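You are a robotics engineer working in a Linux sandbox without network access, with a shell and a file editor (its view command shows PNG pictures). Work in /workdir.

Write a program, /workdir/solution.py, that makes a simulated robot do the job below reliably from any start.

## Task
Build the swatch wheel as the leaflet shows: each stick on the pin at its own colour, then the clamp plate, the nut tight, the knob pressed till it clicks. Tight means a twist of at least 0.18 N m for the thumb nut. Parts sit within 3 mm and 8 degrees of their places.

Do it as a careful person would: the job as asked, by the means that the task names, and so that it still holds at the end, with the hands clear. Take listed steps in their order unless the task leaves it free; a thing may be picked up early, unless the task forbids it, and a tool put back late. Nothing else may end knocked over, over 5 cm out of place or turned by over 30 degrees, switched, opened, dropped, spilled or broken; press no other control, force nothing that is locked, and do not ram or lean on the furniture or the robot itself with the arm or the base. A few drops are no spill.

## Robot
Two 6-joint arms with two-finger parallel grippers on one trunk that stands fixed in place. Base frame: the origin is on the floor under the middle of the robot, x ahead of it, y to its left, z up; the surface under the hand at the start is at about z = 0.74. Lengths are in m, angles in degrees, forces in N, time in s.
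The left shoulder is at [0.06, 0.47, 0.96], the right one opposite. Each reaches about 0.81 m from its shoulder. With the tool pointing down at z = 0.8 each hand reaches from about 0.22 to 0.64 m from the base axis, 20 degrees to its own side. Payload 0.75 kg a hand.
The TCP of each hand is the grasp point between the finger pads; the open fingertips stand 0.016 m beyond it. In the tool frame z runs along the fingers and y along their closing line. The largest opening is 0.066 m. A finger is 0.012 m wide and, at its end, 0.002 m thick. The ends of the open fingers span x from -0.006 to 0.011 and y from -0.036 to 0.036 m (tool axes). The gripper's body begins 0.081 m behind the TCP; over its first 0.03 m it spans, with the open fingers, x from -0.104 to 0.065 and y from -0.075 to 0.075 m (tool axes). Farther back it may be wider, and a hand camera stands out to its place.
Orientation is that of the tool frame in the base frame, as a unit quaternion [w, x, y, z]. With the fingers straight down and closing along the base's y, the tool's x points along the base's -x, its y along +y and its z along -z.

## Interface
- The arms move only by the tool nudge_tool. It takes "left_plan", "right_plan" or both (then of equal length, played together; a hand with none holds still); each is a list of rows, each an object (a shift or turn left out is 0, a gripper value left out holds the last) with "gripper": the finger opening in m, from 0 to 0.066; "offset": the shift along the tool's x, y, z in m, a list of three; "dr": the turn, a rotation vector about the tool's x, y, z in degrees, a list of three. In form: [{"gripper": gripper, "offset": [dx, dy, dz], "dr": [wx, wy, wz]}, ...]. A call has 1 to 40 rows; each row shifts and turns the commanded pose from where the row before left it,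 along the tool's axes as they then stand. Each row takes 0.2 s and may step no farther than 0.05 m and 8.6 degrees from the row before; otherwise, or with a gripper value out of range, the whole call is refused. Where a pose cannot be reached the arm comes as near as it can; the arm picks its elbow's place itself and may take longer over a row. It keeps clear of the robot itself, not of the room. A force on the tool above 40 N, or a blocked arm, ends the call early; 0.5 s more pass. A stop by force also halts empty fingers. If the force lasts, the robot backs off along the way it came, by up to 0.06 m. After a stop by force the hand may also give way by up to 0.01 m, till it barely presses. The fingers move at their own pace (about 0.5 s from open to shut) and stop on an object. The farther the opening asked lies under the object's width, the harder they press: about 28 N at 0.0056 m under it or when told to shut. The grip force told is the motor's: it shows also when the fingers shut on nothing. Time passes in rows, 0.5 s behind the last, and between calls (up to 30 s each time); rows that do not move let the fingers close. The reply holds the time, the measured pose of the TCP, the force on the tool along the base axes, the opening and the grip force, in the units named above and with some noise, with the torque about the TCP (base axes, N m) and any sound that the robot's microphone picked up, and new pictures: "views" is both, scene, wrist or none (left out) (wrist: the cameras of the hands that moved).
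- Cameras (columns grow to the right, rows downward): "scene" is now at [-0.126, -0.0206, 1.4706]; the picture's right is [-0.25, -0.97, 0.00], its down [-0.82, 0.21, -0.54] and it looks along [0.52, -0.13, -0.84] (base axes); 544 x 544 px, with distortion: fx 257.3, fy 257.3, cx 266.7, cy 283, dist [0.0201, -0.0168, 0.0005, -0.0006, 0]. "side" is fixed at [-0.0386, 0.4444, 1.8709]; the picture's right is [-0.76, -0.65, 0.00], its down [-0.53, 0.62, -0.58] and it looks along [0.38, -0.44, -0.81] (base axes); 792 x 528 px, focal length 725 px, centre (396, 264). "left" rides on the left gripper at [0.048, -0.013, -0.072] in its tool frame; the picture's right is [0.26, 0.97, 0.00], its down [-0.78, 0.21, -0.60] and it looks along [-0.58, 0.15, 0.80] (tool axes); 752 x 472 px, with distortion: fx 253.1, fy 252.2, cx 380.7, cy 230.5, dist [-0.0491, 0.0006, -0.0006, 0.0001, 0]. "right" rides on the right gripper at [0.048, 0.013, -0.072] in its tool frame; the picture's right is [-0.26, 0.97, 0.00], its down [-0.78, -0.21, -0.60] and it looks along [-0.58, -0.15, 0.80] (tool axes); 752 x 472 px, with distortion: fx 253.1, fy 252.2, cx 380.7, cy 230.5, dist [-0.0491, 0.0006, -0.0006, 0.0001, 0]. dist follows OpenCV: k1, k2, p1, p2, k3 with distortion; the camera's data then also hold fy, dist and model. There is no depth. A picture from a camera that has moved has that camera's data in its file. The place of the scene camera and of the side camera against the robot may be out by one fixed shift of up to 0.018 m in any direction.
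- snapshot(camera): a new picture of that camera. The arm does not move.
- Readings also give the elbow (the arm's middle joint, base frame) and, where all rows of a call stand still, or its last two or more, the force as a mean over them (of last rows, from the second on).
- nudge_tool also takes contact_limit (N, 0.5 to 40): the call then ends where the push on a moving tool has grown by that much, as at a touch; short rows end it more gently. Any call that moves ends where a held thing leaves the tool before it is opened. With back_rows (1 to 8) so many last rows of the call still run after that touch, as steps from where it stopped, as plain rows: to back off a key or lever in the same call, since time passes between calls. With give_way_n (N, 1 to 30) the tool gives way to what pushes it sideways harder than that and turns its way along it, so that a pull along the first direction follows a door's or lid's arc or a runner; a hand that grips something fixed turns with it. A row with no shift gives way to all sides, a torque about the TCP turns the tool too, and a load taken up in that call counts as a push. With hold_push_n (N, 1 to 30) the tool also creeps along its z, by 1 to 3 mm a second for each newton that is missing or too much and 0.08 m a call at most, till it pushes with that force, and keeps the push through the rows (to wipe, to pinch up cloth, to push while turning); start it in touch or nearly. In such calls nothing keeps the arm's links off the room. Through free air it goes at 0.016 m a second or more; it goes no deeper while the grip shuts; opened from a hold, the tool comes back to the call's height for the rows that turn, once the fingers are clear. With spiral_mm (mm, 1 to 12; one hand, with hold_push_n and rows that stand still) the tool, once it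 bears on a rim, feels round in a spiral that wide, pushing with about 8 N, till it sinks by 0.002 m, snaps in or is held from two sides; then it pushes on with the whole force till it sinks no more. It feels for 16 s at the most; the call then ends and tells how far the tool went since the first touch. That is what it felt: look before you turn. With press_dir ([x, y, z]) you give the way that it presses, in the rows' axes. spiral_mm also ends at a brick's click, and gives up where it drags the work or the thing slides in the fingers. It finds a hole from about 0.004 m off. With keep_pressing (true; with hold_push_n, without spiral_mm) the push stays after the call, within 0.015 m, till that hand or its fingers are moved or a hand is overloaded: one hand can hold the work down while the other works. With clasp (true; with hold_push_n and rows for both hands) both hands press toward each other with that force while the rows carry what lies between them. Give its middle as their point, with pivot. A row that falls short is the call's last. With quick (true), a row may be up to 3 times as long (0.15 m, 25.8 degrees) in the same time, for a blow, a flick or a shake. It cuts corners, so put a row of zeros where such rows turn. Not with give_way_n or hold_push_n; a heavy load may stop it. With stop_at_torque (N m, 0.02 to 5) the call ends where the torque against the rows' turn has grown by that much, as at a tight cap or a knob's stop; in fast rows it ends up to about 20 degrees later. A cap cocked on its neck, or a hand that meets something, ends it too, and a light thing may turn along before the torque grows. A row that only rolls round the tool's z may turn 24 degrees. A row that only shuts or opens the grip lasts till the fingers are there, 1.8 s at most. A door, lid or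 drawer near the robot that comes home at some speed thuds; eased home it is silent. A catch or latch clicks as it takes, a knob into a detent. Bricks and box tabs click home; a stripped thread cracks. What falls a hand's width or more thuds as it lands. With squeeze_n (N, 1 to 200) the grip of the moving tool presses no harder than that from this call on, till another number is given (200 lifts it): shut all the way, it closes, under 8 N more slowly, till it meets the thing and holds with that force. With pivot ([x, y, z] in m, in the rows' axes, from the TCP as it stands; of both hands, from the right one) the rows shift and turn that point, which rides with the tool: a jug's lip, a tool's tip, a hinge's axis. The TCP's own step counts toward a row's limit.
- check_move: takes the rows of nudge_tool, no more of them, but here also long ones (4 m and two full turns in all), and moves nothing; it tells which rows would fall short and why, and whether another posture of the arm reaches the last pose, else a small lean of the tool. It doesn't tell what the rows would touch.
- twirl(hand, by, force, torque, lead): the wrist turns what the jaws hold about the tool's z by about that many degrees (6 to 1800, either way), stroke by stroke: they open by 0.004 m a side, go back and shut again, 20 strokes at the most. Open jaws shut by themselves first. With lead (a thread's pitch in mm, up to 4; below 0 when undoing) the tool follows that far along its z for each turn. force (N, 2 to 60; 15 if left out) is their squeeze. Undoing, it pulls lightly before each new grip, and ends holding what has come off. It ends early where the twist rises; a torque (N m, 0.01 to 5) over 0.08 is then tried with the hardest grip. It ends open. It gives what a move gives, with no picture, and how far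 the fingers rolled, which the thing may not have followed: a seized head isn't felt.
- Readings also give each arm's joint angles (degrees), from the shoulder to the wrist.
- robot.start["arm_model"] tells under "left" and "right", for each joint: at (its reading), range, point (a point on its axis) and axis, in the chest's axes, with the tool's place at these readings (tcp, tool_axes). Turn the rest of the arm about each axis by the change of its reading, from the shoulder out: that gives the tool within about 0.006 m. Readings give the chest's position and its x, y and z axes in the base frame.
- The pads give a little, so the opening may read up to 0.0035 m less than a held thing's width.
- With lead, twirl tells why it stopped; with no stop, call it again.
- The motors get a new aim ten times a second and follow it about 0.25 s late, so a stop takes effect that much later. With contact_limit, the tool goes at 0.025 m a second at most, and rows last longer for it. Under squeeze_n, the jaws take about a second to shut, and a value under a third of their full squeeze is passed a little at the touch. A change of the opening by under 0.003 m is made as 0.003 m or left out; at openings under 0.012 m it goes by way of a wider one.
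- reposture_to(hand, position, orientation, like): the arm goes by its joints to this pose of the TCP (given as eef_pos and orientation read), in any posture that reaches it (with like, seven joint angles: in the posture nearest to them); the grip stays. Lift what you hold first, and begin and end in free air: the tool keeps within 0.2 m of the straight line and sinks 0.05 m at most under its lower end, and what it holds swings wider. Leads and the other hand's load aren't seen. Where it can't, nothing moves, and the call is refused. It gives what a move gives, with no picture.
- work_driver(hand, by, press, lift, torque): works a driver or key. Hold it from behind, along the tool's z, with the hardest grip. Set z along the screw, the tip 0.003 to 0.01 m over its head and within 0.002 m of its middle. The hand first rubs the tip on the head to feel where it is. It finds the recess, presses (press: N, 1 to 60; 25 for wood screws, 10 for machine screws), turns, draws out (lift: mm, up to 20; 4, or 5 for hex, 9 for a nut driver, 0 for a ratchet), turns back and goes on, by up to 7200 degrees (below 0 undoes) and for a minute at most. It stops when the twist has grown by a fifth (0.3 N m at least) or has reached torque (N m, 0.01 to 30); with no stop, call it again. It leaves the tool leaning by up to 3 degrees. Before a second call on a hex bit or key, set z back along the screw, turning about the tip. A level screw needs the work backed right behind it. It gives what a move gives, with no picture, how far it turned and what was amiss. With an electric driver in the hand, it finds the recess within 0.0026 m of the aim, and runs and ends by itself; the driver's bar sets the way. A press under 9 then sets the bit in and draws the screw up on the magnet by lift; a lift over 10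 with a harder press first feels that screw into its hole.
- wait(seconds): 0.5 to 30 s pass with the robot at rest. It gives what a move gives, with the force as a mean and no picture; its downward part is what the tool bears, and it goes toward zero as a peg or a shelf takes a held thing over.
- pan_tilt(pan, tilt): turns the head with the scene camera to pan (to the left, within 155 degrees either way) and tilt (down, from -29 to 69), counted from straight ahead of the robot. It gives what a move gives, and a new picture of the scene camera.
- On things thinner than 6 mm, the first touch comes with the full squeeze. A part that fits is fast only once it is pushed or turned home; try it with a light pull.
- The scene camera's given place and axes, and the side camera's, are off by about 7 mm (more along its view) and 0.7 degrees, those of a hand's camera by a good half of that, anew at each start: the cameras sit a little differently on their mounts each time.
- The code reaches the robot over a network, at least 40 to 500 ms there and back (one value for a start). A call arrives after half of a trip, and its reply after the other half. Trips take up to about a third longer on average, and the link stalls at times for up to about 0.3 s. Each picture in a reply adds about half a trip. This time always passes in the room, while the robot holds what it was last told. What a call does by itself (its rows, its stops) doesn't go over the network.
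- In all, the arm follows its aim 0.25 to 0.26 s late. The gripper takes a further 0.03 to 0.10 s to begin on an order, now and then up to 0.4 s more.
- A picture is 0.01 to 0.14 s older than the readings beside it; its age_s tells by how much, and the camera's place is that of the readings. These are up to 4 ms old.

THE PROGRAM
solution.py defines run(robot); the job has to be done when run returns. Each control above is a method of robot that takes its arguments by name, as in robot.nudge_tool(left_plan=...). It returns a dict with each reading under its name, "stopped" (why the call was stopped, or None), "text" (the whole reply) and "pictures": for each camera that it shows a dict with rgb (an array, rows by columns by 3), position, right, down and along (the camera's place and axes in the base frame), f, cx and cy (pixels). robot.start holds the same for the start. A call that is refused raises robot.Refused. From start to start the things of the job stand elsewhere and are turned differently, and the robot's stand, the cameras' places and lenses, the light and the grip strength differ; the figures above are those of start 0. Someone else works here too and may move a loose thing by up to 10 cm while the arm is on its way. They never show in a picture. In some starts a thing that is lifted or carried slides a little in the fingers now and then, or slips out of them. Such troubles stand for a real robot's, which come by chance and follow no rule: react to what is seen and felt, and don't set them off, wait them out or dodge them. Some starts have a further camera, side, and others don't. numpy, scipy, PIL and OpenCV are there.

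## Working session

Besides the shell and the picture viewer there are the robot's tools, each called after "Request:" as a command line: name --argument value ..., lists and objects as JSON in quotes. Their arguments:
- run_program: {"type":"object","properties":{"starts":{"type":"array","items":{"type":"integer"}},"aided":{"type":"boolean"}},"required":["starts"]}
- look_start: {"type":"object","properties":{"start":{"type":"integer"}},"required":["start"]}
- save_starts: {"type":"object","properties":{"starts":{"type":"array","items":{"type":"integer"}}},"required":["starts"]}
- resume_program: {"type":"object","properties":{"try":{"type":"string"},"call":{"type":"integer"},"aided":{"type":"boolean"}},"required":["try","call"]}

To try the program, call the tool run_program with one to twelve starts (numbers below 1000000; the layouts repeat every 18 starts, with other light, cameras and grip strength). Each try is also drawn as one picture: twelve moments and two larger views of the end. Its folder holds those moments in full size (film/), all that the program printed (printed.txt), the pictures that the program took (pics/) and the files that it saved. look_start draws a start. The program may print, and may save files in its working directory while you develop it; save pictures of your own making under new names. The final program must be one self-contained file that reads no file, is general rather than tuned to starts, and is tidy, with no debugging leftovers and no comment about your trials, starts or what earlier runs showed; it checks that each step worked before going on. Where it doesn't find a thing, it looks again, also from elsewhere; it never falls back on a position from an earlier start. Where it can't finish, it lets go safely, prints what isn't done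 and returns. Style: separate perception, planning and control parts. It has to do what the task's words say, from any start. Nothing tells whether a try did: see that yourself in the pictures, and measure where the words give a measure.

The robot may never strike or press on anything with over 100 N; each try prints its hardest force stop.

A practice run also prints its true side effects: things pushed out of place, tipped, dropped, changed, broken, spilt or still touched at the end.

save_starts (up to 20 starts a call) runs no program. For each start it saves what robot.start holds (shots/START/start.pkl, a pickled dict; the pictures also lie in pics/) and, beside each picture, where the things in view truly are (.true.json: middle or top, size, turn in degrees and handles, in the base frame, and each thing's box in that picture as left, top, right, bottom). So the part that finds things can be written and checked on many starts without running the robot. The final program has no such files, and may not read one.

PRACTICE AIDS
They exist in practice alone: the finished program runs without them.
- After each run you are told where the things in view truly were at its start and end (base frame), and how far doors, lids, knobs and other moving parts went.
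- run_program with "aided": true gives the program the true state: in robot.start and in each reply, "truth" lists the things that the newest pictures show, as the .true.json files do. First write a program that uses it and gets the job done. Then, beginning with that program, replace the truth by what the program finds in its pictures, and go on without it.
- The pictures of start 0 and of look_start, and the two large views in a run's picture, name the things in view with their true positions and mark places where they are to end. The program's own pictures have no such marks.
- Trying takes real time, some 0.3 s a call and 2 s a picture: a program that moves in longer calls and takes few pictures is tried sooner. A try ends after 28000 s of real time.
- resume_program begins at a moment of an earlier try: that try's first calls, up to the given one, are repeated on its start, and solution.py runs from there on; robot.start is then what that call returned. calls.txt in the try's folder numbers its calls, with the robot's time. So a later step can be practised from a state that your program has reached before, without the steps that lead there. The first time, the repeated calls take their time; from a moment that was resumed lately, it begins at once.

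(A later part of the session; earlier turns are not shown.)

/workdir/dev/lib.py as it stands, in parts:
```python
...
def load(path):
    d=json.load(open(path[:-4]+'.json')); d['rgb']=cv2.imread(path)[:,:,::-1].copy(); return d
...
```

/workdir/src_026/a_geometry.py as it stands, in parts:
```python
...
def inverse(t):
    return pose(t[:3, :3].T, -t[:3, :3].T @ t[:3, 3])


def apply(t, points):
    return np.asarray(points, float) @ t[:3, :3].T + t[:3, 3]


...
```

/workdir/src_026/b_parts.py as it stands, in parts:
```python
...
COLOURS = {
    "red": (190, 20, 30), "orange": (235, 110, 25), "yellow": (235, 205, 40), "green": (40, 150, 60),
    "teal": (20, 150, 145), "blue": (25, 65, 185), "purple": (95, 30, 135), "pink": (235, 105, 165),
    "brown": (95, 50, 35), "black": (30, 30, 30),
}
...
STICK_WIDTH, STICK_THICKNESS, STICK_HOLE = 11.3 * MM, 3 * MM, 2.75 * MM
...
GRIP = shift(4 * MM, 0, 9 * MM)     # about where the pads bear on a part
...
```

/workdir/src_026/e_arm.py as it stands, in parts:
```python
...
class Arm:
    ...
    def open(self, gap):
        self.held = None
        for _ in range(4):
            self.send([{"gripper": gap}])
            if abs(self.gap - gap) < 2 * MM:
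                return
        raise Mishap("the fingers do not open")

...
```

```bash
cd /workdir; cat src/g_job.py
```

```text
# ======================================================================================
# The job
# ======================================================================================

class Job(Bench):

    def __init__(self, robot):
        super().__init__(robot)
        self.tight = self.clicked = False

    def task(self, part):
        """The arm that is to fit a part, the part, and how it holds it or could hold it."""
        if arm := self.holder(part):
            return arm, part, [arm.hold]
        arm, lying = self.taker(part), self.lying[part]
        return arm, part, [expected_hold(part, grip, lying) for grip in grips_for(arm, part, lying)]

    # ---- Threading a part onto its pin or the post

    def bring(self, part):
        """Fetches a part to above the wheel; gives the arm, and the part's pose on its peg's tip as from the wheel."""
        arm, _, _ = task = self.task(part)
        if arm.held is not part:
            self.present_wheel([task])
            self.take(arm, part)
        for _ in range(4):
            tasks = [self.task(part)]
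            if room_for(tasks, self.wheel) <= 0 and bench_place(tasks, self.wheel) is None:
                self.set_down(arm)
                raise Mishap(f"the {part} sat badly in the fingers")
            self.present_wheel(tasks)
            self.travel(arm, threading_pose(arm, self.wheel, part, arm.hold))
            view = arm.look()
            self.check_hold(arm, view)
            if self.see_wheel(arm, view) and (t := threading_pose(arm, self.wheel, part, arm.hold)) is not None:
                return arm, inverse(self.wheel) @ t @ arm.hold
        raise Mishap("the wheel does not stay under the hand")

    def over(self, arm, tip, height):
        return raised(self.wheel @ tip, height) @ inverse(arm.hold)

    def offset(self, arm, tip):
        """Where the held part's hole is seen to be from its peg's tip."""
        view = arm.look()
        self.check_hold(arm, view)
        if not self.see_wheel(arm, view):
            raise Mishap("the wheel has moved")
        if arm.room(self.over(arm, tip, 0)) < -2:
            raise Mishap(f"the {arm.held} has tipped in the fingers")
        return (arm.pose @ arm.hold - self.wheel @ tip)[:3, 3]

    def thread_pin(self, arm, tip):
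        """Brings a stick's hole over its pin and lowers it, again and again till it is seen to be on."""
        clear = 3.5 * MM
        arm.arrive(self.over(arm, tip, clear), via=[self.over(arm, tip, 0.03)])
        self.offset(arm, tip)
        for aside in SEEKING[:9]:
            hole, goal = arm.hold[:3, 3], displaced(self.over(arm, tip, 0), aside)
            if norm(arm.miss(goal, hole)[:2]) > 0.7 * MM:
                arm.settle(raised(goal, clear), 0.7 * MM, hole)
            arm.lower(raised(goal, -6 * MM), hole)
            offset = self.offset(arm, tip)
            if offset[2] < -3.2 * MM and norm(offset[:2]) < 1.8 * MM:
                return
            arm.rise(max(clear - offset[2], 5 * MM))
            arm.arrive(self.over(arm, tip, clear))
        raise Mishap(f"the {arm.held} does not go onto its pin")

    def thread_post(self, arm, tip):
        """Tries a round part on the post with a light touch, since it tips easily, till it slips on.

        The height at which it seems to touch shows how far the camera misjudges its distance.
        """
        arm.arrive(self.over(arm, tip, 6 * MM), via=[self.over(arm, tip, 0.03)])
        self.offset(arm, tip)
        touch = 0.5 * MM
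        for aside in SEEKING:
            ray = (arm.pose @ arm.hold - arm.pose @ arm.mount)[:3, 3]
            hole, goal = arm.hold[:3, 3], displaced(self.over(arm, tip, 0), aside + ray * touch / ray[2])
            arm.settle(raised(goal, 3.5 * MM), 0.6 * MM, hole)
            arm.feel_down(raised(goal, -6 * MM), hole)
            offset = self.offset(arm, tip)
            if offset[2] < -3.3 * MM and norm(offset[:2]) < 2.5 * MM:
                return
            touch = (touch + 2 * np.clip(offset[2], -1.5 * MM, 3 * MM)) / 3
            arm.rise(max(6 * MM, 6 * MM - offset[2]))
        raise Mishap(f"the {arm.held} does not go onto the post")

    def let_go(self, arm):
        self.note_fitted(arm.held, True)
        arm.open(arm.held.width + 9 * MM)
        arm.rise(0.035)
        arm.open(WIDE_OPEN)

    # ---- Sticks

    def fit_stick(self, stick):
        if self.may_be_on_wheel(stick) and self.inspect_sticks([stick]):
            return
        arm, tip = self.bring(stick)
        self.thread_pin(arm, tip)
        arm.ease_grip()
        arm.lower(self.over(arm, seat(stick.name), -MM), apply(arm.hold, (STICK_GRIP, 0, 0)), push=2 * MM)
        self.let_go(arm)
        if not self.inspect_sticks([stick]):
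            raise Mishap(f"the {stick} is not on its pin")

    def inspect_sticks(self, sticks):
        """Looks till it is clear of each stick whether it is down on its pin; the others count as loose again."""
        leads, poses = dict.fromkeys(sticks, 0.0), {}
        for view in self.views_of_wheel(self.working):
            for stick in sticks:
                if abs(leads[stick]) < SURE and (seen := stick_at_seat(view, self.wheel, stick)):
                    poses[stick], leads[stick] = seen[0], leads[stick] + seen[1]
            if min(map(abs, leads.values())) >= SURE:
                break
        for stick, lead in leads.items():
            self.note_fitted(stick, bool(lead > 0))
            if lead <= 0 and stick in poses:
                self.lying[stick] = poses[stick]
        return min(leads.values()) > 0

    def fit_sticks(self):
        tasks = self.persist(lambda: [self.task(stick) for stick in STICKS])
        self.persist(self.present_wheel, [])
        self.persist(self.align_arms)
        self.persist(self.present_wheel, tasks, 4)
        for _ in range(4):
            for stick in STICKS:
                if stick.name not in self.fitted:
                    self.persist(self.fit_stick, stick)
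            if self.persist(self.inspect_sticks, STICKS):
                return
        raise Mishap("the sticks do not stay on their pins")

    # ---- Plate, nut and knob

    def inspect_post(self, part, height):
        """Looks till a round part is seen on the post at about a height; tells whether it is."""
        seen = (height_on_post(view, self.wheel, part, [height]) for view in self.views_of_wheel(self.working))
        return any(found is not None and abs(found - height) < 4 * MM for found in seen)

    def is_on_post(self, part, height):
        """Brings the books up to date on a part that has left the hand, on purpose or by slipping out."""
        if self.may_be_on_wheel(part):
            self.note_fitted(part, self.inspect_post(part, height))
        return part.name in self.fitted

    def put_on_post(self, part, rest):
        """Slides a part down the post to the height where it rests."""
        if self.is_on_post(part, rest):
            return
        arm, tip = self.bring(part)
        self.thread_post(arm, tip)
        for height in np.arange(rest - MM, POST_HEIGHT - 0.008, 0.011)[::-1]:
            if arm.lower(self.over(arm, tip, height - POST_HEIGHT), arm.hold[:3, 3], push=3 * MM) > 3 * MM:
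                break
        self.let_go(arm)
        if not self.is_on_post(part, rest):
            raise Mishap(f"the {part} is not down on the post")

    def upright_arm(self):
        """The arm for work on the post with the fingers straight down, and the wheel within its reach."""
        arm = max(self.arms, key=lambda arm: (room_to_thread(arm, self.wheel, NUT, NUT_HOLD) > 0, arm is self.working))
        self.present_wheel([(arm, NUT, [NUT_HOLD])])
        return arm

    def reach_for_nut(self):
        """Brings an open hand straight down about the nut."""
        arm = self.upright_arm()
        self.travel(arm, turning_grip(arm, self.wheel, NUT_START))
        arm.arrive(raised(turning_grip(arm, self.wheel, NUT_START), 0.04), gap=WIDE_OPEN)
        view = arm.look()
        if not self.see_wheel(arm, view):
            raise Mishap("the wheel has moved")
        height = height_on_post(arm.as_now(view), self.wheel, NUT, (NUT_START, NUT_SEAT)) or NUT_START
        grip = turning_grip(arm, self.wheel, np.clip(height, NUT_SEAT - 4 * MM, NUT_START))
        arm.settle(raised(grip, 0.021), 1.1 * MM, tries=4, gap=NUT.width + 0.012)
        arm.lower(grip, push=3 * MM)
        return arm

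    @staticmethod
    def turn_nut(arm, angle, **options):
        went = arm.roll(angle, **options)
        if not arm.grips(NUT.width):
            raise Mishap("the fingers have lost the nut")
        return went

    @staticmethod
    def grip_nut(arm):
        """Winds the open hand back and takes a fresh grip; gives the twist that the wrist's own friction shows."""
        if arm.squeeze > 5:
            arm.open(NUT.width + 0.01)
        if arm.q[5] > 10 - STROKE / 2:
            arm.roll(-STROKE / 2 - arm.q[5])
        friction = np.clip(abs(arm.twist), 0.05, 0.09)
        arm.close()
        if not arm.grips(NUT.width):
            raise Mishap("the fingers have missed the nut")
        return friction

    def run_nut_down(self, arm):
        """Turns the nut briskly, stroke by stroke, till it meets the plate."""
        friction = self.grip_nut(arm)
        for _ in range(20):
            if self.turn_nut(arm, STROKE / 2 - arm.q[5], stop_at_torque=0.1):
                friction = self.grip_nut(arm)
                continue
            for _ in range(2):
                self.turn_nut(arm, 4)
                if arm.twist > friction + TIGHT / 2:
                    return friction
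        raise Mishap("the nut does not come down")

    def draw_nut_tight(self, arm, friction):
        """Turns on by small steps till the twist is well over the one asked for; bears down to keep the wheel still."""
        for margin in (1.5, 1.4, 1.3):
            twists, tight, borne, lowest = [0.0], False, 0.0, arm.pose[2, 3] - 3 * MM
            while not tight and len(twists) < 20 and arm.q[5] < STROKE / 2 + 15:
                while arm.push < 5 and borne < 0.024 and arm.pose[2, 3] > lowest:
                    arm.nudge(-UP * 3 * MM)
                    borne += 3 * MM
                self.turn_nut(arm, 4)
                twists.append(arm.twist - friction)
                tight = sum(twists[-3:]) / 3 > margin * TIGHT or min(twists[-2:]) > 1.7 * TIGHT
            arm.relax()
            if tight:
                return
            friction = self.grip_nut(arm)
        raise Mishap("the nut does not get tight")

    def tighten_nut(self):
        arm = self.reach_for_nut()
        self.draw_nut_tight(arm, self.run_nut_down(arm))
        arm.open(NUT.width + 0.01)
        arm.rise(0.045)
        arm.open(WIDE_OPEN)
        if not self.inspect_post(NUT, NUT_SEAT + MM):
            raise Mishap("the nut is stiff, but not down on the plate")
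        self.tight = True

    def press_with_fingertips(self):
        arm = self.upright_arm()
        self.travel(arm, pressing_pose(arm, self.wheel))
        arm.arrive(raised(pressing_pose(arm, self.wheel), 0.025), gap=WIDE_OPEN)
        if not self.see_wheel(arm):
            raise Mishap("the wheel has moved")
        arm.close()
        arm.settle(raised(pressing_pose(arm, self.wheel), 8 * MM), MM)
        arm.lower(raised(pressing_pose(arm, self.wheel), 2 * MM), push=MM)
        arm.press(-PAD[:3, 3], 28, shove=0.024)
        arm.rise(0.025)
        arm.open(WIDE_OPEN)

    def fit_knob(self):
        """Sets the knob on lightly, as the pads would slide under a hard push; the fingertips press it home."""
        if not self.is_on_post(KNOB, KNOB_SEAT + MM):
            arm, tip = self.bring(KNOB)
            for each in self.arms:
                each.heard_click = False
            self.thread_post(arm, tip)
            arm.press(arm.hold[:3, 3], 9)
            self.let_go(arm)
            if not self.is_on_post(KNOB, KNOB_SEAT + MM):
                raise Mishap("the knob is not on the post")
        if not any(arm.heard_click for arm in self.arms):
            self.press_with_fingertips()
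        self.clicked = any(arm.heard_click for arm in self.arms)
        if not self.clicked:
            raise Mishap("the knob has not clicked")

    # ---- The whole

    def recover(self):
        """After a mishap: notes what has slipped out, and draws the working hand clear."""
        arm = self.working
        if arm is None:
            return
        if arm.held and not arm.grips(arm.held.width):
            self.forget(arm.held, arm.pose[:3, 3])
            arm.held = None
        if not arm.held and arm.gap > 2 * MM:
            arm.open(float(np.clip(arm.gap + 8 * MM, 0.02, WIDE_OPEN)))
        if arm.pose[2, 3] < TRAVEL_HEIGHT - 0.02:
            arm.rise(0.03)

    def persist(self, step, *arguments, tries=6):
        for left in reversed(range(tries)):
            try:
                return step(*arguments)
            except Mishap as mishap:
                if not left:
                    raise
                print(f"Trying again: {mishap}")
            with suppress(Mishap):
                self.recover()

    def build(self):
        self.persist(self.calibrate)
        self.persist(self.locate_wheel)
        self.fit_sticks()
        self.persist(self.put_on_post, PLATE, PLATE_SEAT)
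        self.persist(self.put_on_post, NUT, NUT_START)
        self.persist(self.tighten_nut, tries=4)
        self.persist(self.fit_knob)

    def clear_hands(self):
        """Lays down what is still held, and parks both arms."""
        with suppress(Mishap):
            self.recover()
        for arm in self.arms:
            if arm.held:
                with suppress(Mishap):
                    self.persist(lambda: arm.held and self.set_down(arm), tries=3)
        if self.working:
            with suppress(Mishap):
                self.persist(self.working.fly, parking(self.working), tries=3)

    def undone(self):
        missing = [f"the {part} is not fitted" for part in PARTS if part.name not in self.fitted]
        return missing + ["the nut is not tight"] * (not self.tight) + ["the knob has not clicked"] * (not self.clicked)


def run(robot):
    job = Job(robot)
    try:
        job.build()
    except Mishap as mishap:
        print(f"Stopping: {mishap}")
    job.clear_hands()
    print("Not done: " + "; ".join(job.undone()) if job.undone() else "The swatch wheel is built.")
```

```bash
cd /workdir; cat dev/hook.py dev/mk.sh dev/rs.sh dev/ed.py; echo ------; cat dev/w2.py; echo ------; cat dev/h6.py; echo -----; cat dev/lib.py; ls dev runs
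```

```text
# ---- development hooks
import pickle,time
np.set_printoptions(precision=4, suppress=True, linewidth=200)
FIRST=globals().get('FIRST',0); START={}
LOG=[]; TRUTH={}; JOB=[]; DEPTH=[0]
_call=Arm.call
def _logged(self,name,**kw):
    r=_call(self,name,**kw)
    keep={k:v for k,v in r.items() if k!='pictures'}
    for t in r.get('truth',[]): TRUTH[t['name']]=t
    j=JOB[0] if JOB else None
    LOG.append(dict(n=FIRST+len(LOG)+1,S=None if LOG else START,name=name,side=self.side,kw=kw,r=keep,pose=self.pose,reading=self.reading,mount=self.mount,gain=self.gain,gap=self.gap,skew=self.skew.copy(),q=self.q,hold=self.hold,held=self.held and self.held.name,
        wheel=j and j.wheel,fitted=j and list(j.fitted),state=j and pickle.dumps(_state(j))))
    if name!='snapshot':
        qa=self.kin.solve(self.aim,self.q); h=self.side
        extra=[l for l in r['text'].split('\n') if not l.startswith(('clock','left_','right_','chest','head pan','left joints','right joints','truth'))]
        print('  [%d %.0f] %s %s'%(FIRST+len(LOG),r['clock'],h[0],name[:6] if name!='nudge_tool' else len(kw.get(h+'_plan',[]))),np.round(self.pose[:3,3]*1e3,1),'e',None if qa is None or name=='reposture_to' else np.round(qa-self.q,1),'q',np.round(self.q).astype(int),'F',r[h+'_force'],'g %.1f %.0f tw %.2f'%(self.gap*1e3,self.squeeze,self.twist),*extra)
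    else: print('  [%d] picture'%(FIRST+len(LOG)))
    return r
Arm.call=_logged
def _state(j):
    return dict(arms=[{k:(v.name if k=='held' and v else v) for k,v in vars(a).items() if k not in('robot','kin')} for a in j.arms],working=j.working and j.working.side,seen=j.wheel_known,
        wheel=j.wheel,fitted=j.fitted,lying={p.name:t for p,t in j.lying.items()},hints={p.name:t for p,t in j.hints.items()})
def restore(j,blob):
    s=pickle.loads(blob); P={p.name:p for p in PARTS}; A={a.side:a for a in j.arms}
    for a,d in zip(j.arms,s['arms']): vars(a).update(d); a.held=P.get(a.held)
    j.working=A.get(s['working']); j.wheel_known=s['seen']; j.wheel=s['wheel']; j.fitted=s['fitted']; j.lying={P[n]:t for n,t in s['lying'].items()}; j.hints={P[n]:t for n,t in s['hints'].items()}
def resumed(robot):
    import base64,zlib
    blob,S=pickle.loads(zlib.decompress(base64.b64decode(BLOB))); START.update(S)
    j=Job.__new__(Job); j.robot=robot; j.arms=[Arm.__new__(Arm) for _ in range(2)]
    for a,s in zip(j.arms,('left','right')): a.robot=robot; a.side=s; a.kin=Kinematics(S,s)
    j.tight=j.clicked=False
    for a in j.arms: a.heard_click=False
    restore(j,blob); JOB[:]=[j]; return j
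def truth(arm,*names):
    r=arm.call('snapshot',camera=arm.side)
    for t in r.get('truth',[]):
        if any(n in t['name'] for n in names): print('      TRUE',t['name'],t['centre'],'yaw',t['yaw'],'tilt',t['tilt'],t.get('foot_top_z'))
def show(t): return '%s tilt(%.1f %.1f) yaw %.1f'%(np.round(t[:3,3]*1e3,1),*np.degrees(t[:2,2]),heading(t[:3,0]))
def showfit(f): return None if f is None else '%s s%.2f n%d'%(show(f.pose),f.support,f.count)
def _fmt(x):
    if isinstance(x,Fit): return showfit(x)
    if isinstance(x,tuple): return ' '.join(_fmt(y) for y in x)
    if isinstance(x,np.ndarray): return show(x) if x.shape==(4,4) else str(np.round(x*1e3,1))
    return getattr(x,'name',getattr(x,'side',None)) or (str(x) if isinstance(x,(bool,np.bool_,str,float,type(None))) else '')
def _trace(owner,name,entry=False):
    f=owner[name] if isinstance(owner,dict) else getattr(owner,name,None)
    if f is None: return
    def g(*a,**k):
        tag=' '.join(filter(None,[name]+[_fmt(x) for x in a if not isinstance(x,(float,)) and not(isinstance(x,np.ndarray) and x.ndim==2)]))
        if entry: print('#',tag)
        r=f(*a,**k)
        if not entry and (r is not None or name!='find'): print('   ',tag,'->',_fmt(r))
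        return r
    if isinstance(owner,dict): owner[name]=g
    else: setattr(owner,name,g)
for n in('find_wheel','held_pose','stick_at_seat'): _trace(globals(),n)
for c in(Stick,RoundPart): _trace(c,'find')
for n in('offset',): _trace(Job,n)
_trace(globals(),'height_on_post')
for n in('align_arms','fit_stick','move_wheel','locate_wheel','take','thread_pin','thread_post','press_with_fingertips','inspect_sticks','recover','set_down','put_on_post','tighten_nut','fit_knob','press_knob','reach_for_nut','run_nut_down','draw_nut_tight','start_knob'): _trace(Job,n,True)
_al=Arm.align
def _align(self,*a): _al(self,*a); print('    aligned',self.side,np.round(self.offset*1e3,1),np.round(self.skew,1))
Arm.align=_align
_init=Job.__init__
def _jinit(self,robot): _init(self,robot); JOB[:]=[self]; START.update({k:robot.start[k] for k in('arm_model','chest axes','chest position')})
Job.__init__=_jinit
_run=run
def run(robot):
    try: _run(robot)
    finally:
        pickle.dump(LOG,open('log.pkl','wb')); print('cpu %.0f'%time.process_time()); print(' \n'*700)
#!/bin/bash
# mk.sh [experiment]: development build with hooks
cd /workdir; cat src/[a-e]*.py $(ls src/[f-z]*.py 2>/dev/null) $1 dev/hook.py > solution.py; python3 -c "import ast;ast.parse(open('solution.py').read())"
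#!/bin/bash
# rs.sh RUN n exp.py : development build that resumes with the state logged at call n
cd /workdir; python3 - $1 $2 > /tmp/blob.py <<'P'
import pickle,sys,base64,re,zlib
run,n=sys.argv[1],int(sys.argv[2])
L=pickle.load(open(f'runs/{run}/log.pkl','rb')); e=[e for e in L if e['n']==n][0]
S=pickle.load(open('shots/0/start.pkl','rb')); S={k:S[k] for k in('arm_model','chest axes','chest position')}
S=[e for e in L if e.get('S')][0]['S'] if any(e.get('S') for e in L) else {k:v for k,v in pickle.load(open('shots/%d/start.pkl'%(int(re.search(r'start(\d+)',run)[1])%18),'rb')).items() if k in S}
print('\nBLOB=%r\nFIRST=%d\n'%(base64.b64encode(zlib.compress(pickle.dumps((e['state'],S)))),n))
P
cat src/*.py /tmp/blob.py $3 dev/hook.py > solution.py; python3 -c "import ast;ast.parse(open('solution.py').read())"
def sub(p,old,new):
    p='/workdir/'+p; s=open(p).read(); assert old in s,(p,old[:50]); open(p,'w').write(s.replace(old,new))
def cut(p,a,b,new):
    p='/workdir/'+p; s=open(p).read(); i=s.index(a); j=s.index(b,i) if b else len(s); open(p,'w').write(s[:i]+new+s[j:])
------
import sys; sys.path.insert(0,'/workdir/dev')
from lib import *
import re
for run in sum((sorted(glob.glob('runs/'+a+'*')) for a in sys.argv[1:]),[]):
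    V=views(run); txt=open(run+'/printed.txt').read().split('\n'); seen={}
    for i,l in enumerate(txt):
        m=re.match(r'\s+\[(\d+)\] picture',l)
        if m:
            for l2 in txt[i+1:i+4]:
                if '] ' in l2[:14] and l2.startswith('  ['): break
                m2=re.search(r'find_wheel \w+ -> \[(.*?)\] tilt\((.*?)\) yaw (\S+) s(\S+) n(\d+)',l2)
                if m2: seen[int(m[1])]=m2; break
    n=0;out=[]
    for k,(f,e) in V.src.items():
        m=seen.get(e['n'])
        if not m: continue
        n+=1
        if float(m[4])>0.85: continue
        v=V[k]
        if e['held']: v=v.behind(*{p.name:p for p in [Stick(c) for c in COLOURS]+[Plate(),Nut(),Knob()]}[e['held']].solids(e['pose']@e['hold']))
        g=flat(np.array(m[1].split(),float)*MM,float(m[3])); tl=np.array(m[2].split(),float); g=displaced(g,0,[-tl[1],tl[0],0])
        res=[]
        for d in (0,-6,6):
            ray=g[:3,3]+UP*SECTOR_FLOOR-v.eye; h=displaced(g,ray*d*MM/ray[2])
            fit=fit_outline(v.behind(*wheel_load(h,e['fitted'])),v.white,12,wheel_outline,h,[0.01,0.01,0.015,1,1,8],(3,2,2))
            res.append((fit.support,fit.pose[2,3]*1e3,fit.count))
        b=max(res)
        out.append('%d(%d) %.2f@%.0f'%(e['n'],len(e['fitted']),res[0][0],res[0][1])+(' => %.2f@%.0f'%b[:2] if b[0]>res[0][0]+0.02 else ''))
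    print(run[5:],n,len(out),'|'.join(o for o in out if '=>' in o))
------
# h6.py : variants of the fit after contact
__name__='x'; exec(open('/workdir/dev/h2.py').read()); __name__='__main__'
B={(r['run'],r['n']):r for r in pickle.load(open('/tmp/h2_base.pkl','rb'))}
def about_fit(view,part,guess,x,doubt,prior=None,reaches=(6,4,3,2,2),outline=None):
    p=np.array([x,0,STICK_THICKNESS/2]); outline=outline or part.outline
    def o(eye):
        e=outline(eye+p).copy(); e[0]-=p; return e
    f=fit_outline(view,part.channel(view),part.contrast,o,guess@shift(*p),doubt,reaches,None if prior is None else prior@shift(*p))
    return f._replace(pose=f.pose@shift(*-p))
def firm(view,part,tool,hold,doubt,px=3*MM,outline=None):
    x=(inverse(hold)@shift(px,0,9*MM))[0,3]; p=shift(x,0,STICK_THICKNESS/2)
    fits=[]
    for pitch in (0,4,8,12,-4):
        g=tool@hold@p@turn(y=pitch)@inverse(p); f=about_fit(view,part,g,x,doubt,outline=outline); fits.append((f.merit-abs(pitch)/4,f))
    return inverse(tool)@max(fits,key=lambda a:a[0])[1].pose
VAR={'a':lambda v,p,t,h:firm(v,p,t,h,(0.7*MM,0.5*MM,0.25*MM,1,3,1)),
     'b':lambda v,p,t,h:firm(v,p,t,h,(0.3*MM,0.3*MM,0.1*MM,1,3,1)),
     'c':lambda v,p,t,h:firm(v,p,t,h,(0.3*MM,0.3*MM,0.1*MM,1,3,1),0*MM),
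     'd':lambda v,p,t,h:firm(v,p,t,h,(0.1*MM,0.3*MM,0.05*MM,1,3,1))}
def rep(s):
    part=P[s['name']]; run=s['run'][5:]; res=[]; H={k:B[(run,s['views'][2]['n'])]['hold'] for k in VAR}
    for i in s['views'][3:8]:
        v=view_of(i); H['base']=B[(run,i['n'])]['hold']
        for k,f in VAR.items(): H[k]=f(v,part,i['pose'],H[k])
        if i['wheel'] is None or i['rel'][2]>0.02 or i['gap']<9.3*MM: continue
        r=dict(run=run,n=i['n'],true=i['true']['tilt'],zs=np.array(i['true']['foot_top_z'])-HUB_HEIGHT)
        for k,h in H.items():
            rel=inverse(i['wheel'])@i['pose']@h; e=(apply(rel,(0.037,0,0.003))-rot([0,0,-i['wyaw']-90])@i['rel'])@seat(s['name'])[:3,:3]
            r[k]=np.r_[e*1e3,tilt_of(rel)-r['true'],(rel[2,3]-PIN_HEIGHT)*1e3,np.degrees(rel[2,0])]
        res.append(r)
    return res
S=[s for s in S if s['name'] in COLOURS and len(s['views'])>3]
with mp.Pool(2) as p: R=sum(p.map(rep,S,4),[])
pickle.dump(R,open('/tmp/h6.pkl','wb'))
for sel,name in ((R,'all'),([r for r in R if r['true']>=4],'tipped')):
    print(name,len(sel))
    for k in ['base']+list(VAR):
        E=np.array([r[k][:4] for r in sel]); print(' ',k,E.mean(0).round(2),E.std(0).round(2),'>2mm',(norm(E[:,:3]-[0,0,0.5])>2).sum(),'>3deg',(abs(E[:,3])>3).sum())
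-----
import glob,json,pickle,time,sys,os
for _f in sorted(glob.glob('/workdir/src/[a-d]*.py')): exec(compile(open(_f).read(),_f,'exec'))
np.set_printoptions(precision=4, suppress=True, linewidth=170)
def load(path):
    d=json.load(open(path[:-4]+'.json')); d['rgb']=cv2.imread(path)[:,:,::-1].copy(); return d
def shot(i): return pickle.load(open(f'/workdir/shots/{i}/start.pkl','rb'))
def tool_of(r,h): return quaternion_pose(r[h+'_eef_pos'],r[h+'_orientation'])
def draw(view,items,box=None,sc=3):
    im=np.clip(view.rgb,0,255).astype(np.uint8); im=cv2.resize(im,None,fx=sc,fy=sc,interpolation=cv2.INTER_CUBIC)
    for pts,col in items:
        for u in view.project(np.asarray(pts)): 
            if abs(u).max()<5000: cv2.circle(im,tuple(int(round(v*16)) for v in (u+0.5)*sc-0.5),int(10*sc**.5),col,-1,cv2.LINE_AA,4)
    if box is not None: im=im[max(0,box[1]*sc):box[3]*sc,max(0,box[0]*sc):box[2]*sc]
    return im
def save(name,ims,cols=1):
    H=max(i.shape[0] for i in ims);W=max(i.shape[1] for i in ims)
    ims=[cv2.copyMakeBorder(np.clip(i,0,255).astype(np.uint8),0,H-i.shape[0],0,W-i.shape[1],0) for i in ims]
    while len(ims)%cols: ims.append(np.zeros_like(ims[0]))
    cv2.imwrite(name,np.vstack([np.hstack(ims[i:i+cols]) for i in range(0,len(ims),cols)])[:,:,::-1])
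def show(t): return '%s tilt(%.1f %.1f) yaw %.1f'%(np.round(t[:3,3]*1e3,1),*np.degrees(t[:2,2]),heading(t[:3,0]))
def views(run):
    """picture file number -> (view with finger screens, log entry)"""
    L=[e for e in pickle.load(open(run+'/log.pkl','rb')) if e['name']=='snapshot']
    F=[f for f in sorted(glob.glob(run+'/pics/*.png'),key=lambda f:int(os.path.basename(f).split('_')[0])) if not os.path.basename(f).startswith('000')]
    class D(dict):
        def __missing__(s,k):
            f,e=s.src[k]; v=View(load(f),e['pose']@e['mount'],e['gain']).behind(*(apply(e['pose'],x) for x in finger_solids(e['gap']))); v.e=e; s[k]=v; return v
    F=F[-len(L):]
    d=D(); d.src={int(os.path.basename(f).split('_')[0]):(f,e) for f,e in zip(F,L)}; return d
dev:
base.py
draft_arm.py
e1.py
e2.py
e3.py
e4.py
e5.py
e6.py
e7.py
e8.py
e9.py
ed.py
h1.py
h2.py
h3.py
h4.py
h5.py
h6.py
h_a.pkl
h_b.pkl
h_c.pkl
h_d.pkl
hook.py
k1.py
kin.py
lg.sh
lib.py
ll.sh
mk.sh
mont.py
n1.py
n2.py
rs.sh
s1.py
s2.py
sk_020_start2.pkl
sk_020_start5.pkl
sk_020_start6.pkl
sk_020_start8.pkl
t1.py
t2.py
t3.py
t4.py
t5.py
t6.py
u1.py
u2.py
u3.py
u4.py
u5.py
u6.py
v1.py
v2.py
v3.py
v4.py
v5.py
v6.py
v7.py
v8.py
v9.py
vis.py
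w1.py
w10.py
w11.py
w2.py
w3.py
w4.py
w5.py
w6.py
w7.py
w8.py
w9.py
x1.py
x10.py
x11.py
x12.py
x13.py
x14.py
x15.py
x16.py
x17.py
x18.py
x19.py
x2.py
x20.py
x21.py
x22.py
x23.py
x24.py
x25.py
x26.py
x27.py
x3.py
x4.py
x5.py
x6.py
x7.py
x8.py
x9.py

runs:
002_start0
003_start0
004_start4
005_start4
006_start4
007_start4
008_start4
009_start4
010_start4
011_start4
012_start4
013_start0
013_start7
014_start0
014_start7
015_start7
016_start7
017_start7
018_start7
019_start7
020_start1
020_start2
020_start3
020_start5
020_start6
020_start8
021_start0
021_start1
021_start10
021_start11
021_start12
021_start13
021_start14
021_start15
021_start3
021_start4
021_start6
021_start9
022_start10
023_start19
023_start20
023_start23
023_start25
023_start26
023_start28
023_start33
023_start34
023_start35
023_start36
023_start39
023_start40
024_start10
025_start28
026_start23
026_start28
026_start35
026_start39
026_start42
026_start45
026_start47
026_start48
026_start49
026_start50
026_start57
026_start58
```

```bash
cd /workdir; sed -n '/def reach_for_nut/,/def press_with/p' src_023/g_job.py; grep -n NUT_HOLD src_023/d_kinematics.py | head -2; cat dev/n1.py dev/n2.py; cat dev/ll.sh dev/lg.sh
```

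```text
    def reach_for_nut(self):
        """Brings an open hand straight down about the nut."""
        arm = self.upright_arm()
        self.travel(arm, turning_grip(arm, self.wheel, NUT_START))
        arm.arrive(raised(turning_grip(arm, self.wheel, NUT_START), 0.035), gap=WIDE_OPEN)
        view = arm.look()
        if not self.see_wheel(arm, view):
            raise Mishap("the wheel has moved")
        height = height_on_post(arm.as_now(view), self.wheel, NUT, (NUT_START, NUT_SEAT)) or NUT_START
        grip = turning_grip(arm, self.wheel, np.clip(height, NUT_SEAT, NUT_START))
        arm.settle(raised(grip, 0.016), 1.1 * MM, tries=4, gap=NUT.width + 0.012)
        arm.lower(grip, push=3 * MM)
        return arm

    @staticmethod
    def grip_nut(arm):
        """Winds the open hand back and takes a fresh grip; gives the twist that the wrist's own friction shows."""
        if arm.squeeze > 5:
            arm.open(NUT.width + 0.01)
        if arm.q[5] > 10 - STROKE / 2:
            arm.roll(-STROKE / 2 - arm.q[5])
        friction = np.clip(abs(arm.twist), 0.04, 0.1)
        arm.close()
        if not arm.grips(NUT.width):
            raise Mishap("the fingers have lost the nut")
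        return friction

    def run_nut_down(self, arm):
        """Turns the nut briskly, stroke by stroke, till it meets the plate."""
        friction = self.grip_nut(arm)
        for _ in range(20):
            if arm.roll(STROKE / 2 - arm.q[5], stop_at_torque=0.1):
                friction = self.grip_nut(arm)
                continue
            for _ in range(2):
                arm.roll(4)
                if arm.twist > friction + TIGHT / 2:
                    return friction
        raise Mishap("the nut does not come down")

    def draw_nut_tight(self, arm, friction):
        """Turns on by small steps till the twist is well over the one asked for; bears down to keep the wheel still."""
        for bearing, margin in ((5 * MM, 1.4), (7 * MM, 1.35), (9 * MM, 1.3), (11 * MM, 1.2)):
            arm.nudge(-UP * bearing)
            twists, tight = [], False
            while not tight and len(twists) < 16 and arm.q[5] < STROKE / 2 + 15:
                arm.roll(5)
                twists.append(arm.twist - friction)
                tight = sum(twists[-3:]) / 3 > margin * TIGHT or min(([0] + twists)[-2:]) > 1.7 * TIGHT
                if twists[-1] < max(twists) - 0.17:
                    break
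            arm.nudge(UP * bearing)
            if tight:
                return
            friction = self.grip_nut(arm)
        raise Mishap("the nut does not get tight")

    def tighten_nut(self):
        arm = self.reach_for_nut()
        self.draw_nut_tight(arm, self.run_nut_down(arm))
        arm.open(NUT.width + 0.01)
        arm.rise(0.04)
        arm.open(WIDE_OPEN)
        if not self.inspect_post(NUT, NUT_SEAT + MM):
            raise Mishap("the nut is stiff, but not down on the plate")
        self.tight = True

    def press_with_fingertips(self):
91:NUT_HOLD = shift(z=0.016) @ turn(x=180)     # the nut in the tool frame, while it is turned
255:    return flat(wheel[:3, 3] + UP * height, arm.kin.bearing(wheel[:3, 3]) + 180 + STROKE / 2) @ inverse(NUT_HOLD)
import pickle,numpy as np,glob,re,sys
for run in sum((sorted(glob.glob('runs/'+a+'*')) for a in sys.argv[1:]),[]):
    txt=open(run+'/printed.txt').read().split('\n')
    if not any('draw_nut_tight' in l for l in txt): continue
    L={e['n']:e for e in pickle.load(open(run+'/log.pkl','rb'))}
    i=[k for k,l in enumerate(txt) if 'draw_nut_tight' in l][0]; n0=int(re.search(r'\[(\d+)',txt[i+1])[1]); j=i+1
    while txt[j].startswith('  [') and 'picture' not in txt[j]: j+=1
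    n1=int(re.search(r'\[(\d+)',txt[j-1])[1]); out=[]; rel0=None
    for n in range(n0-3,n1-2):
        e=L[n]; T={t['name']:t for t in e['r'].get('truth',[])}; s=e['side']
        tw=-np.dot(e['r'][s+'_ft_torque'],e['reading'][:3,2]); a=''
        if 'thumb nut' in T and 'swatch wheel base' in T:
            w,r=T['swatch wheel base']['yaw'],T['thumb nut']['yaw']-T['swatch wheel base']['yaw']
            if rel0 is None: rel0,w0=r,w
            a='%d/%d'%((rel0-r+180)%360-180,(w0-w+180)%360-180)
        out.append('%s%.2f(%.0f)%s'%('|' if n==n0 else '',tw,e['r'][s+'_force'][2],a))
    print(run[5:],' '.join(out[:22]))
import pickle,numpy as np,glob,re,sys
for run in sum((sorted(glob.glob('runs/'+a+'*')) for a in sys.argv[1:]),[]):
    txt=open(run+'/printed.txt').read().split('\n'); out=[]
    for i in [k for k,l in enumerate(txt) if 'draw_nut_tight' in l]:
        j=i+1; rows=[]
        while txt[j].startswith('  [') and 'picture' not in txt[j]:
            m=re.search(r'\] \w \S+ \[(.*?)\].* g (\S+) (\d+) tw (\S+)',txt[j]); j+=1
            if int(m[3])>10: rows.append([float(x) for x in m[1].split()]+[float(m[2]),int(m[3]),float(m[4])])
        r=np.array(rows); out.append('z %.0f..%.0f d%.0f g %.1f..%.1f sq %.0f tw %.2f n%d'%(r[0,2],r[-1,2],np.linalg.norm(r[-1,:2]-r[0,:2]),r[0,3],r[-1,3],r[0,4],np.sort(r[:,5])[-3:].mean(),len(r)))
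    if out: print(run[5:],' | '.join(out))
#!/bin/bash
# ll.sh RUN a b [width]: compact lines a..b of printed.txt
sed -n $2,$3p /workdir/runs/$1/printed.txt | sed 's/ e \[[^]]*\]//; s/ e None//; s/  */ /g; s/\[ /[/g; s/stops so far: [0-9]*, the hardest at [0-9]* N//' | grep -v '\] picture' | cut -c1-${4:-130}
#!/bin/bash
# lg.sh RUN from to : compact log lines between call numbers
awk -v a=$2 -v b=$3 '{ if (match($0,/^  \[[0-9]+/)) n=substr($0,4,RLENGTH-3)+0; if (n>=a && n<=b) print }' /workdir/runs/$1/printed.txt | sed 's/ e \[[^]]*\]//; s/ e None//; s/  */ /g; s/\[ /[/g' | cut -c1-${4:-170}
```

```bash
cd /workdir; export OMP_NUM_THREADS=1; python3 dev/n2.py 023 | cut -c1-330
```

```text
023_start19 z 824..824 d1 g 26.4..26.2 sq 33 tw 0.30 n5
023_start20 z 821..821 d1 g 25.8..25.8 sq 33 tw 0.31 n9
023_start25 z 820..820 d1 g 25.8..25.8 sq 34 tw 0.31 n9
023_start26 z 822..822 d1 g 25.7..26.0 sq 30 tw 0.33 n10
023_start33 z 822..821 d2 g 25.8..25.8 sq 33 tw 0.29 n14
023_start34 z 822..822 d0 g 25.8..26.0 sq 31 tw 0.32 n5
023_start35 z 821..821 d0 g 25.8..25.9 sq 33 tw 0.30 n6
023_start36 z 822..822 d2 g 26.0..26.4 sq 23 tw 0.32 n10
023_start39 z 821..827 d4 g 25.9..0.0 sq 33 tw 0.32 n25 | z 827..827 d2 g 25.9..26.3 sq 33 tw 0.40 n4
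023_start40 z 821..821 d2 g 25.9..26.0 sq 27 tw 0.34 n9
```

```bash
cd /workdir; export OMP_NUM_THREADS=1; python3 dev/n1.py 023 021 | cut -c1-330
```

```text
023_start19 -0.05(0)0/0 0.05(-4)0/0 0.22(-7)1/3 |0.12(-3)1/3 0.27(-2)3/5 0.28(4)8/5 0.34(-2)13/5 0.21(-3)14/5
023_start20 -0.19(1)0/0 -0.13(-0)-1/0 0.16(-3)1/0 |0.09(1)2/0 0.24(1)6/0 0.22(2)9/1 0.22(-1)14/1 0.24(1)18/1 0.29(2)22/1 0.30(-0)26/2 0.34(-1)28/4 0.08(-8)29/5
023_start25 -0.14(1)0/0 -0.14(-4)0/0 0.17(-6)2/0 |0.11(-1)3/0 0.19(3)6/0 0.19(0)11/0 0.21(-1)16/0 0.29(-1)21/0 0.27(-2)25/0 0.29(-1)28/1 0.36(-0)33/1 0.17(-4)33/1
023_start26 -0.14(0)0/0 -0.14(-2)-1/0 0.15(-3)2/0 |0.11(-1)2/0 0.16(2)6/0 0.13(5)10/0 0.21(1)15/0 0.22(1)20/0 0.23(-2)24/0 0.32(-1)29/0 0.32(-1)30/3 0.35(-4)33/5 0.09(-8)33/6
023_start33 -0.17(1)0/0 -0.09(-6)-1/0 0.17(-4)2/0 |0.06(6)2/0 0.23(4)6/0 0.23(4)10/0 0.25(4)15/0 0.22(-6)19/1 0.24(-5)20/4 0.20(-4)22/7 0.26(-3)23/10 0.26(-3)26/12 0.25(-1)28/15 0.27(-2)29/18 0.32(0)34/18 0.29(-4)35/22 0.10(-6)35/23
023_start34 -0.28(2)0/0 0.15(0)-1/0 0.27(-1)1/0 |0.12(2)1/0 0.28(0)5/0 0.35(-0)9/0 0.32(-0)13/1 0.21(-3)13/1
023_start35 -0.15(2)0/0 0.08(-0)-3/0 0.22(-0)0/0 |0.16(3)1/0 0.25(0)4/0 0.28(0)8/0 0.23(0)12/0 0.37(-1)15/1 0.25(0)16/1
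023_start36 -0.17(2)0/0 -0.05(-1)0/0 0.20(-3)2/0 |0.08(6)3/0 0.24(3)6/0 0.26(1)10/0 0.24(-0)15/0 0.33(-2)19/0 0.20(-6)23/1 0.31(-2)23/5 0.28(-0)25/8 0.31(-2)27/11 0.19(-4)27/11
023_start39 -0.22(2)0/0 -0.16(-5)0/0 0.25(-4)2/0 |0.08(-1)2/0 0.23(-1)6/0 0.26(0)10/0 0.22(0)14/1 0.30(-1)17/2 0.25(-0)19/5 0.17(-4)21/8 0.27(-3)21/12 0.32(-2)23/15 0.35(-1)27/16 0.17(-6)28/20 0.06(-9)27/22 -0.00(-3)27/22 -0.04(-2)27/22 -0.10(-5)28/21 -0.04(3)28/21 -0.02(5)28/21 -0.01(3)28/21 0.14(0)28/21
023_start40 -0.18(2)0/0 -0.04(-4)-1/0 0.22(-5)2/0 |0.13(-0)2/0 0.21(-0)5/1 0.23(-0)9/1 0.32(1)14/1 0.26(2)18/1 0.30(1)21/2 0.33(-1)26/2 0.37(1)27/5 0.18(-4)28/5
021_start0 -0.15(0)0/0 -0.03(-7)-1/0 0.18(-2)2/0 |0.07(-1)2/0 0.12(-1)6/0 0.23(-3)11/0 0.22(-3)15/0 0.21(-2)20/0 0.31(-1)24/0 0.30(-1)28/1 0.27(-1)31/2 0.15(-6)32/2
021_start1 -0.15(-0)0/0 -0.13(-0)0/0 0.19(-4)3/0 |0.08(-2)3/0 0.16(-0)5/2 0.17(-4)10/2 0.18(-4)15/2 0.13(-8)18/4 0.20(-6)19/8 0.26(-3)20/10 0.27(-1)25/10 0.36(0)30/10 0.18(-7)29/11
021_start11 -0.26(0)0/0 -0.12(-1)-1/0 0.26(-4)2/0 |0.18(-1)2/0 0.20(0)6/1 0.33(1)10/1 0.22(1)13/2 0.32(-0)15/4 0.32(-1)18/5 0.33(0)20/8 0.14(-5)21/8
021_start12 0.05(2)0/0 0.08(-3)0/0 0.16(-7)3/0 |0.09(-5)4/0 0.23(-2)7/2 0.21(-2)12/2 0.21(-2)16/3 0.38(-1)20/3 0.32(-2)23/5 0.15(-5)24/5
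021_start13 0.03(1)0/0 0.10(-5)0/0 0.22(-5)2/1 |0.13(-2)2/1 0.31(0)7/1 0.31(-0)10/3 0.30(-0)13/4 0.17(-1)14/4
021_start14 0.09(-4)0/0 0.13(-9)1/3 0.17(-6)2/6 |0.09(-1)3/6 0.28(-3)6/7 0.33(-1)8/10 0.24(-2)9/14 0.26(-5)10/17 0.27(-5)11/21 0.30(-4)12/25 0.30(-5)12/29 0.29(-4)13/33 0.20(-6)13/33
021_start15 -0.20(-0)0/0 -0.10(-1)0/0 0.23(-2)2/0 |0.13(-0)2/0 0.26(0)7/0 0.29(-0)11/0 0.26(0)16/0 0.25(0)17/0 0.19(0)18/0 0.14(-1)18/0 0.08(-0)18/0 0.03(-2)18/0 0.10(-3)18/0 -0.01(-3)18/0 -0.07(-0)18/-1 -0.09(0)18/-1 0.21(2)18/-1 0.32(0)19/-1 0.35(1)23/-1 -0.01(-1)23/0
021_start3 -0.28(1)0/0 -0.07(-6)-1/0 0.23(-6)0/0 |0.07(-4)0/0 0.17(-8)1/3 0.26(-3)1/6 0.31(-4)3/8 0.29(-2)7/9 0.28(-4)9/12 0.16(-5)9/12
021_start4 -0.16(0)0/0 -0.11(-7)-1/0 0.13(-9)0/2 |0.13(-7)0/2 0.15(-5)3/3 0.19(-3)8/3 0.24(-4)13/3 0.21(-2)16/4 0.27(-1)18/7 0.24(0)23/7 0.30(0)26/8 0.41(0)30/8 0.25(-6)31/8
021_start6 -0.17(-0)0/0 0.00(-10)0/-1 0.21(-7)1/0 |0.09(0)2/0 0.22(-4)5/0 0.22(-3)9/1 0.27(-3)13/2 0.32(-2)14/5 0.31(-2)19/5 0.17(-8)19/5
021_start9 -0.08(0)0/0 -0.05(-2)0/0 0.23(-4)3/0 |0.14(-3)3/0 0.25(0)8/0 0.29(-0)12/0 0.26(-1)17/0 0.31(-1)18/3 0.28(0)19/6 0.32(-0)21/6 0.05(-8)22/6
```

```bash
cd /workdir; export OMP_NUM_THREADS=1; cat > dev/g1.py <<'E'
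import sys; sys.path.insert(0,'/workdir/dev')
from lib import *
R=[]
for run in sum((sorted(glob.glob('runs/'+a+'*')) for a in sys.argv[1:]),[]):
    L=pickle.load(open(run+'/log.pkl','rb'))
    for i in range(1,len(L)-3):
        if L[i]['held'] in COLOURS and not L[i-1]['held']:
            k=[k for k in range(i,min(i+8,len(L)-1)) if L[k]['name']=='snapshot']
            if not k: continue
            e=L[k[0]+1]; s=e['side']
            if e['hold'] is None: continue
            h=e['hold']; x=apply(inverse(h),GRIP[:3,3])[0]; z=apply(h,(x,0,STICK_THICKNESS/2))[2]
            R.append((L[i-1]['gap']*1e3,L[i-1]['r'][s+'_grasp_force'],z*1e3,x*1e3,run[5:],L[i]['held']))
A=np.array([r[:4] for r in R]); print(len(A),A.mean(0),A.std(0))
print(np.percentile(A[:,0],[0,1,2,5,25,50,75,95,100]),np.percentile(A[:,2],[0,1,2,5,25,50,75,95,100]))
for r in sorted(R)[:12]: print('%.1f %.0f z%.1f x%.1f'%r[:4],*r[4:])
for r in sorted(R,key=lambda r:-r[2])[:5]: print('%.1f %.0f z%.1f x%.1f'%r[:4],*r[4:])
E
python3 dev/g1.py 023 026
```

```text
251 [11.4259 31.0869  6.8518 23.8778] [9.2233 3.1165 1.2631 1.2955]
[ 8.6  9.   9.7  9.7  9.8  9.9  9.9 10.  66.1] [-0.4486  3.2273  4.5074  5.0768  6.1884  6.9347  7.5705  8.3947 12.9404]
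8.6 33 z3.3 x25.8 023_start39 black
8.8 23 z2.6 x23.3 026_start47 pink
9.0 33 z4.7 x24.3 026_start39 pink
9.0 34 z7.0 x22.5 026_start39 orange
9.2 32 z7.7 x21.5 023_start33 purple
9.7 27 z3.1 x23.6 026_start58 pink
9.7 30 z8.9 x22.1 023_start26 pink
9.7 32 z7.1 x25.8 026_start39 yellow
9.7 32 z7.2 x23.2 023_start39 pink
9.7 33 z5.6 x25.2 026_start39 purple
9.7 33 z6.8 x25.0 026_start39 green
9.7 33 z4.8 x24.9 023_start39 teal
9.9 33 z12.9 x21.4 023_start28 teal
9.9 33 z10.8 x21.4 023_start33 purple
9.9 28 z10.2 x22.3 026_start45 brown
9.9 28 z9.7 x22.2 026_start45 brown
9.9 34 z9.4 x26.2 026_start57 yellow
```

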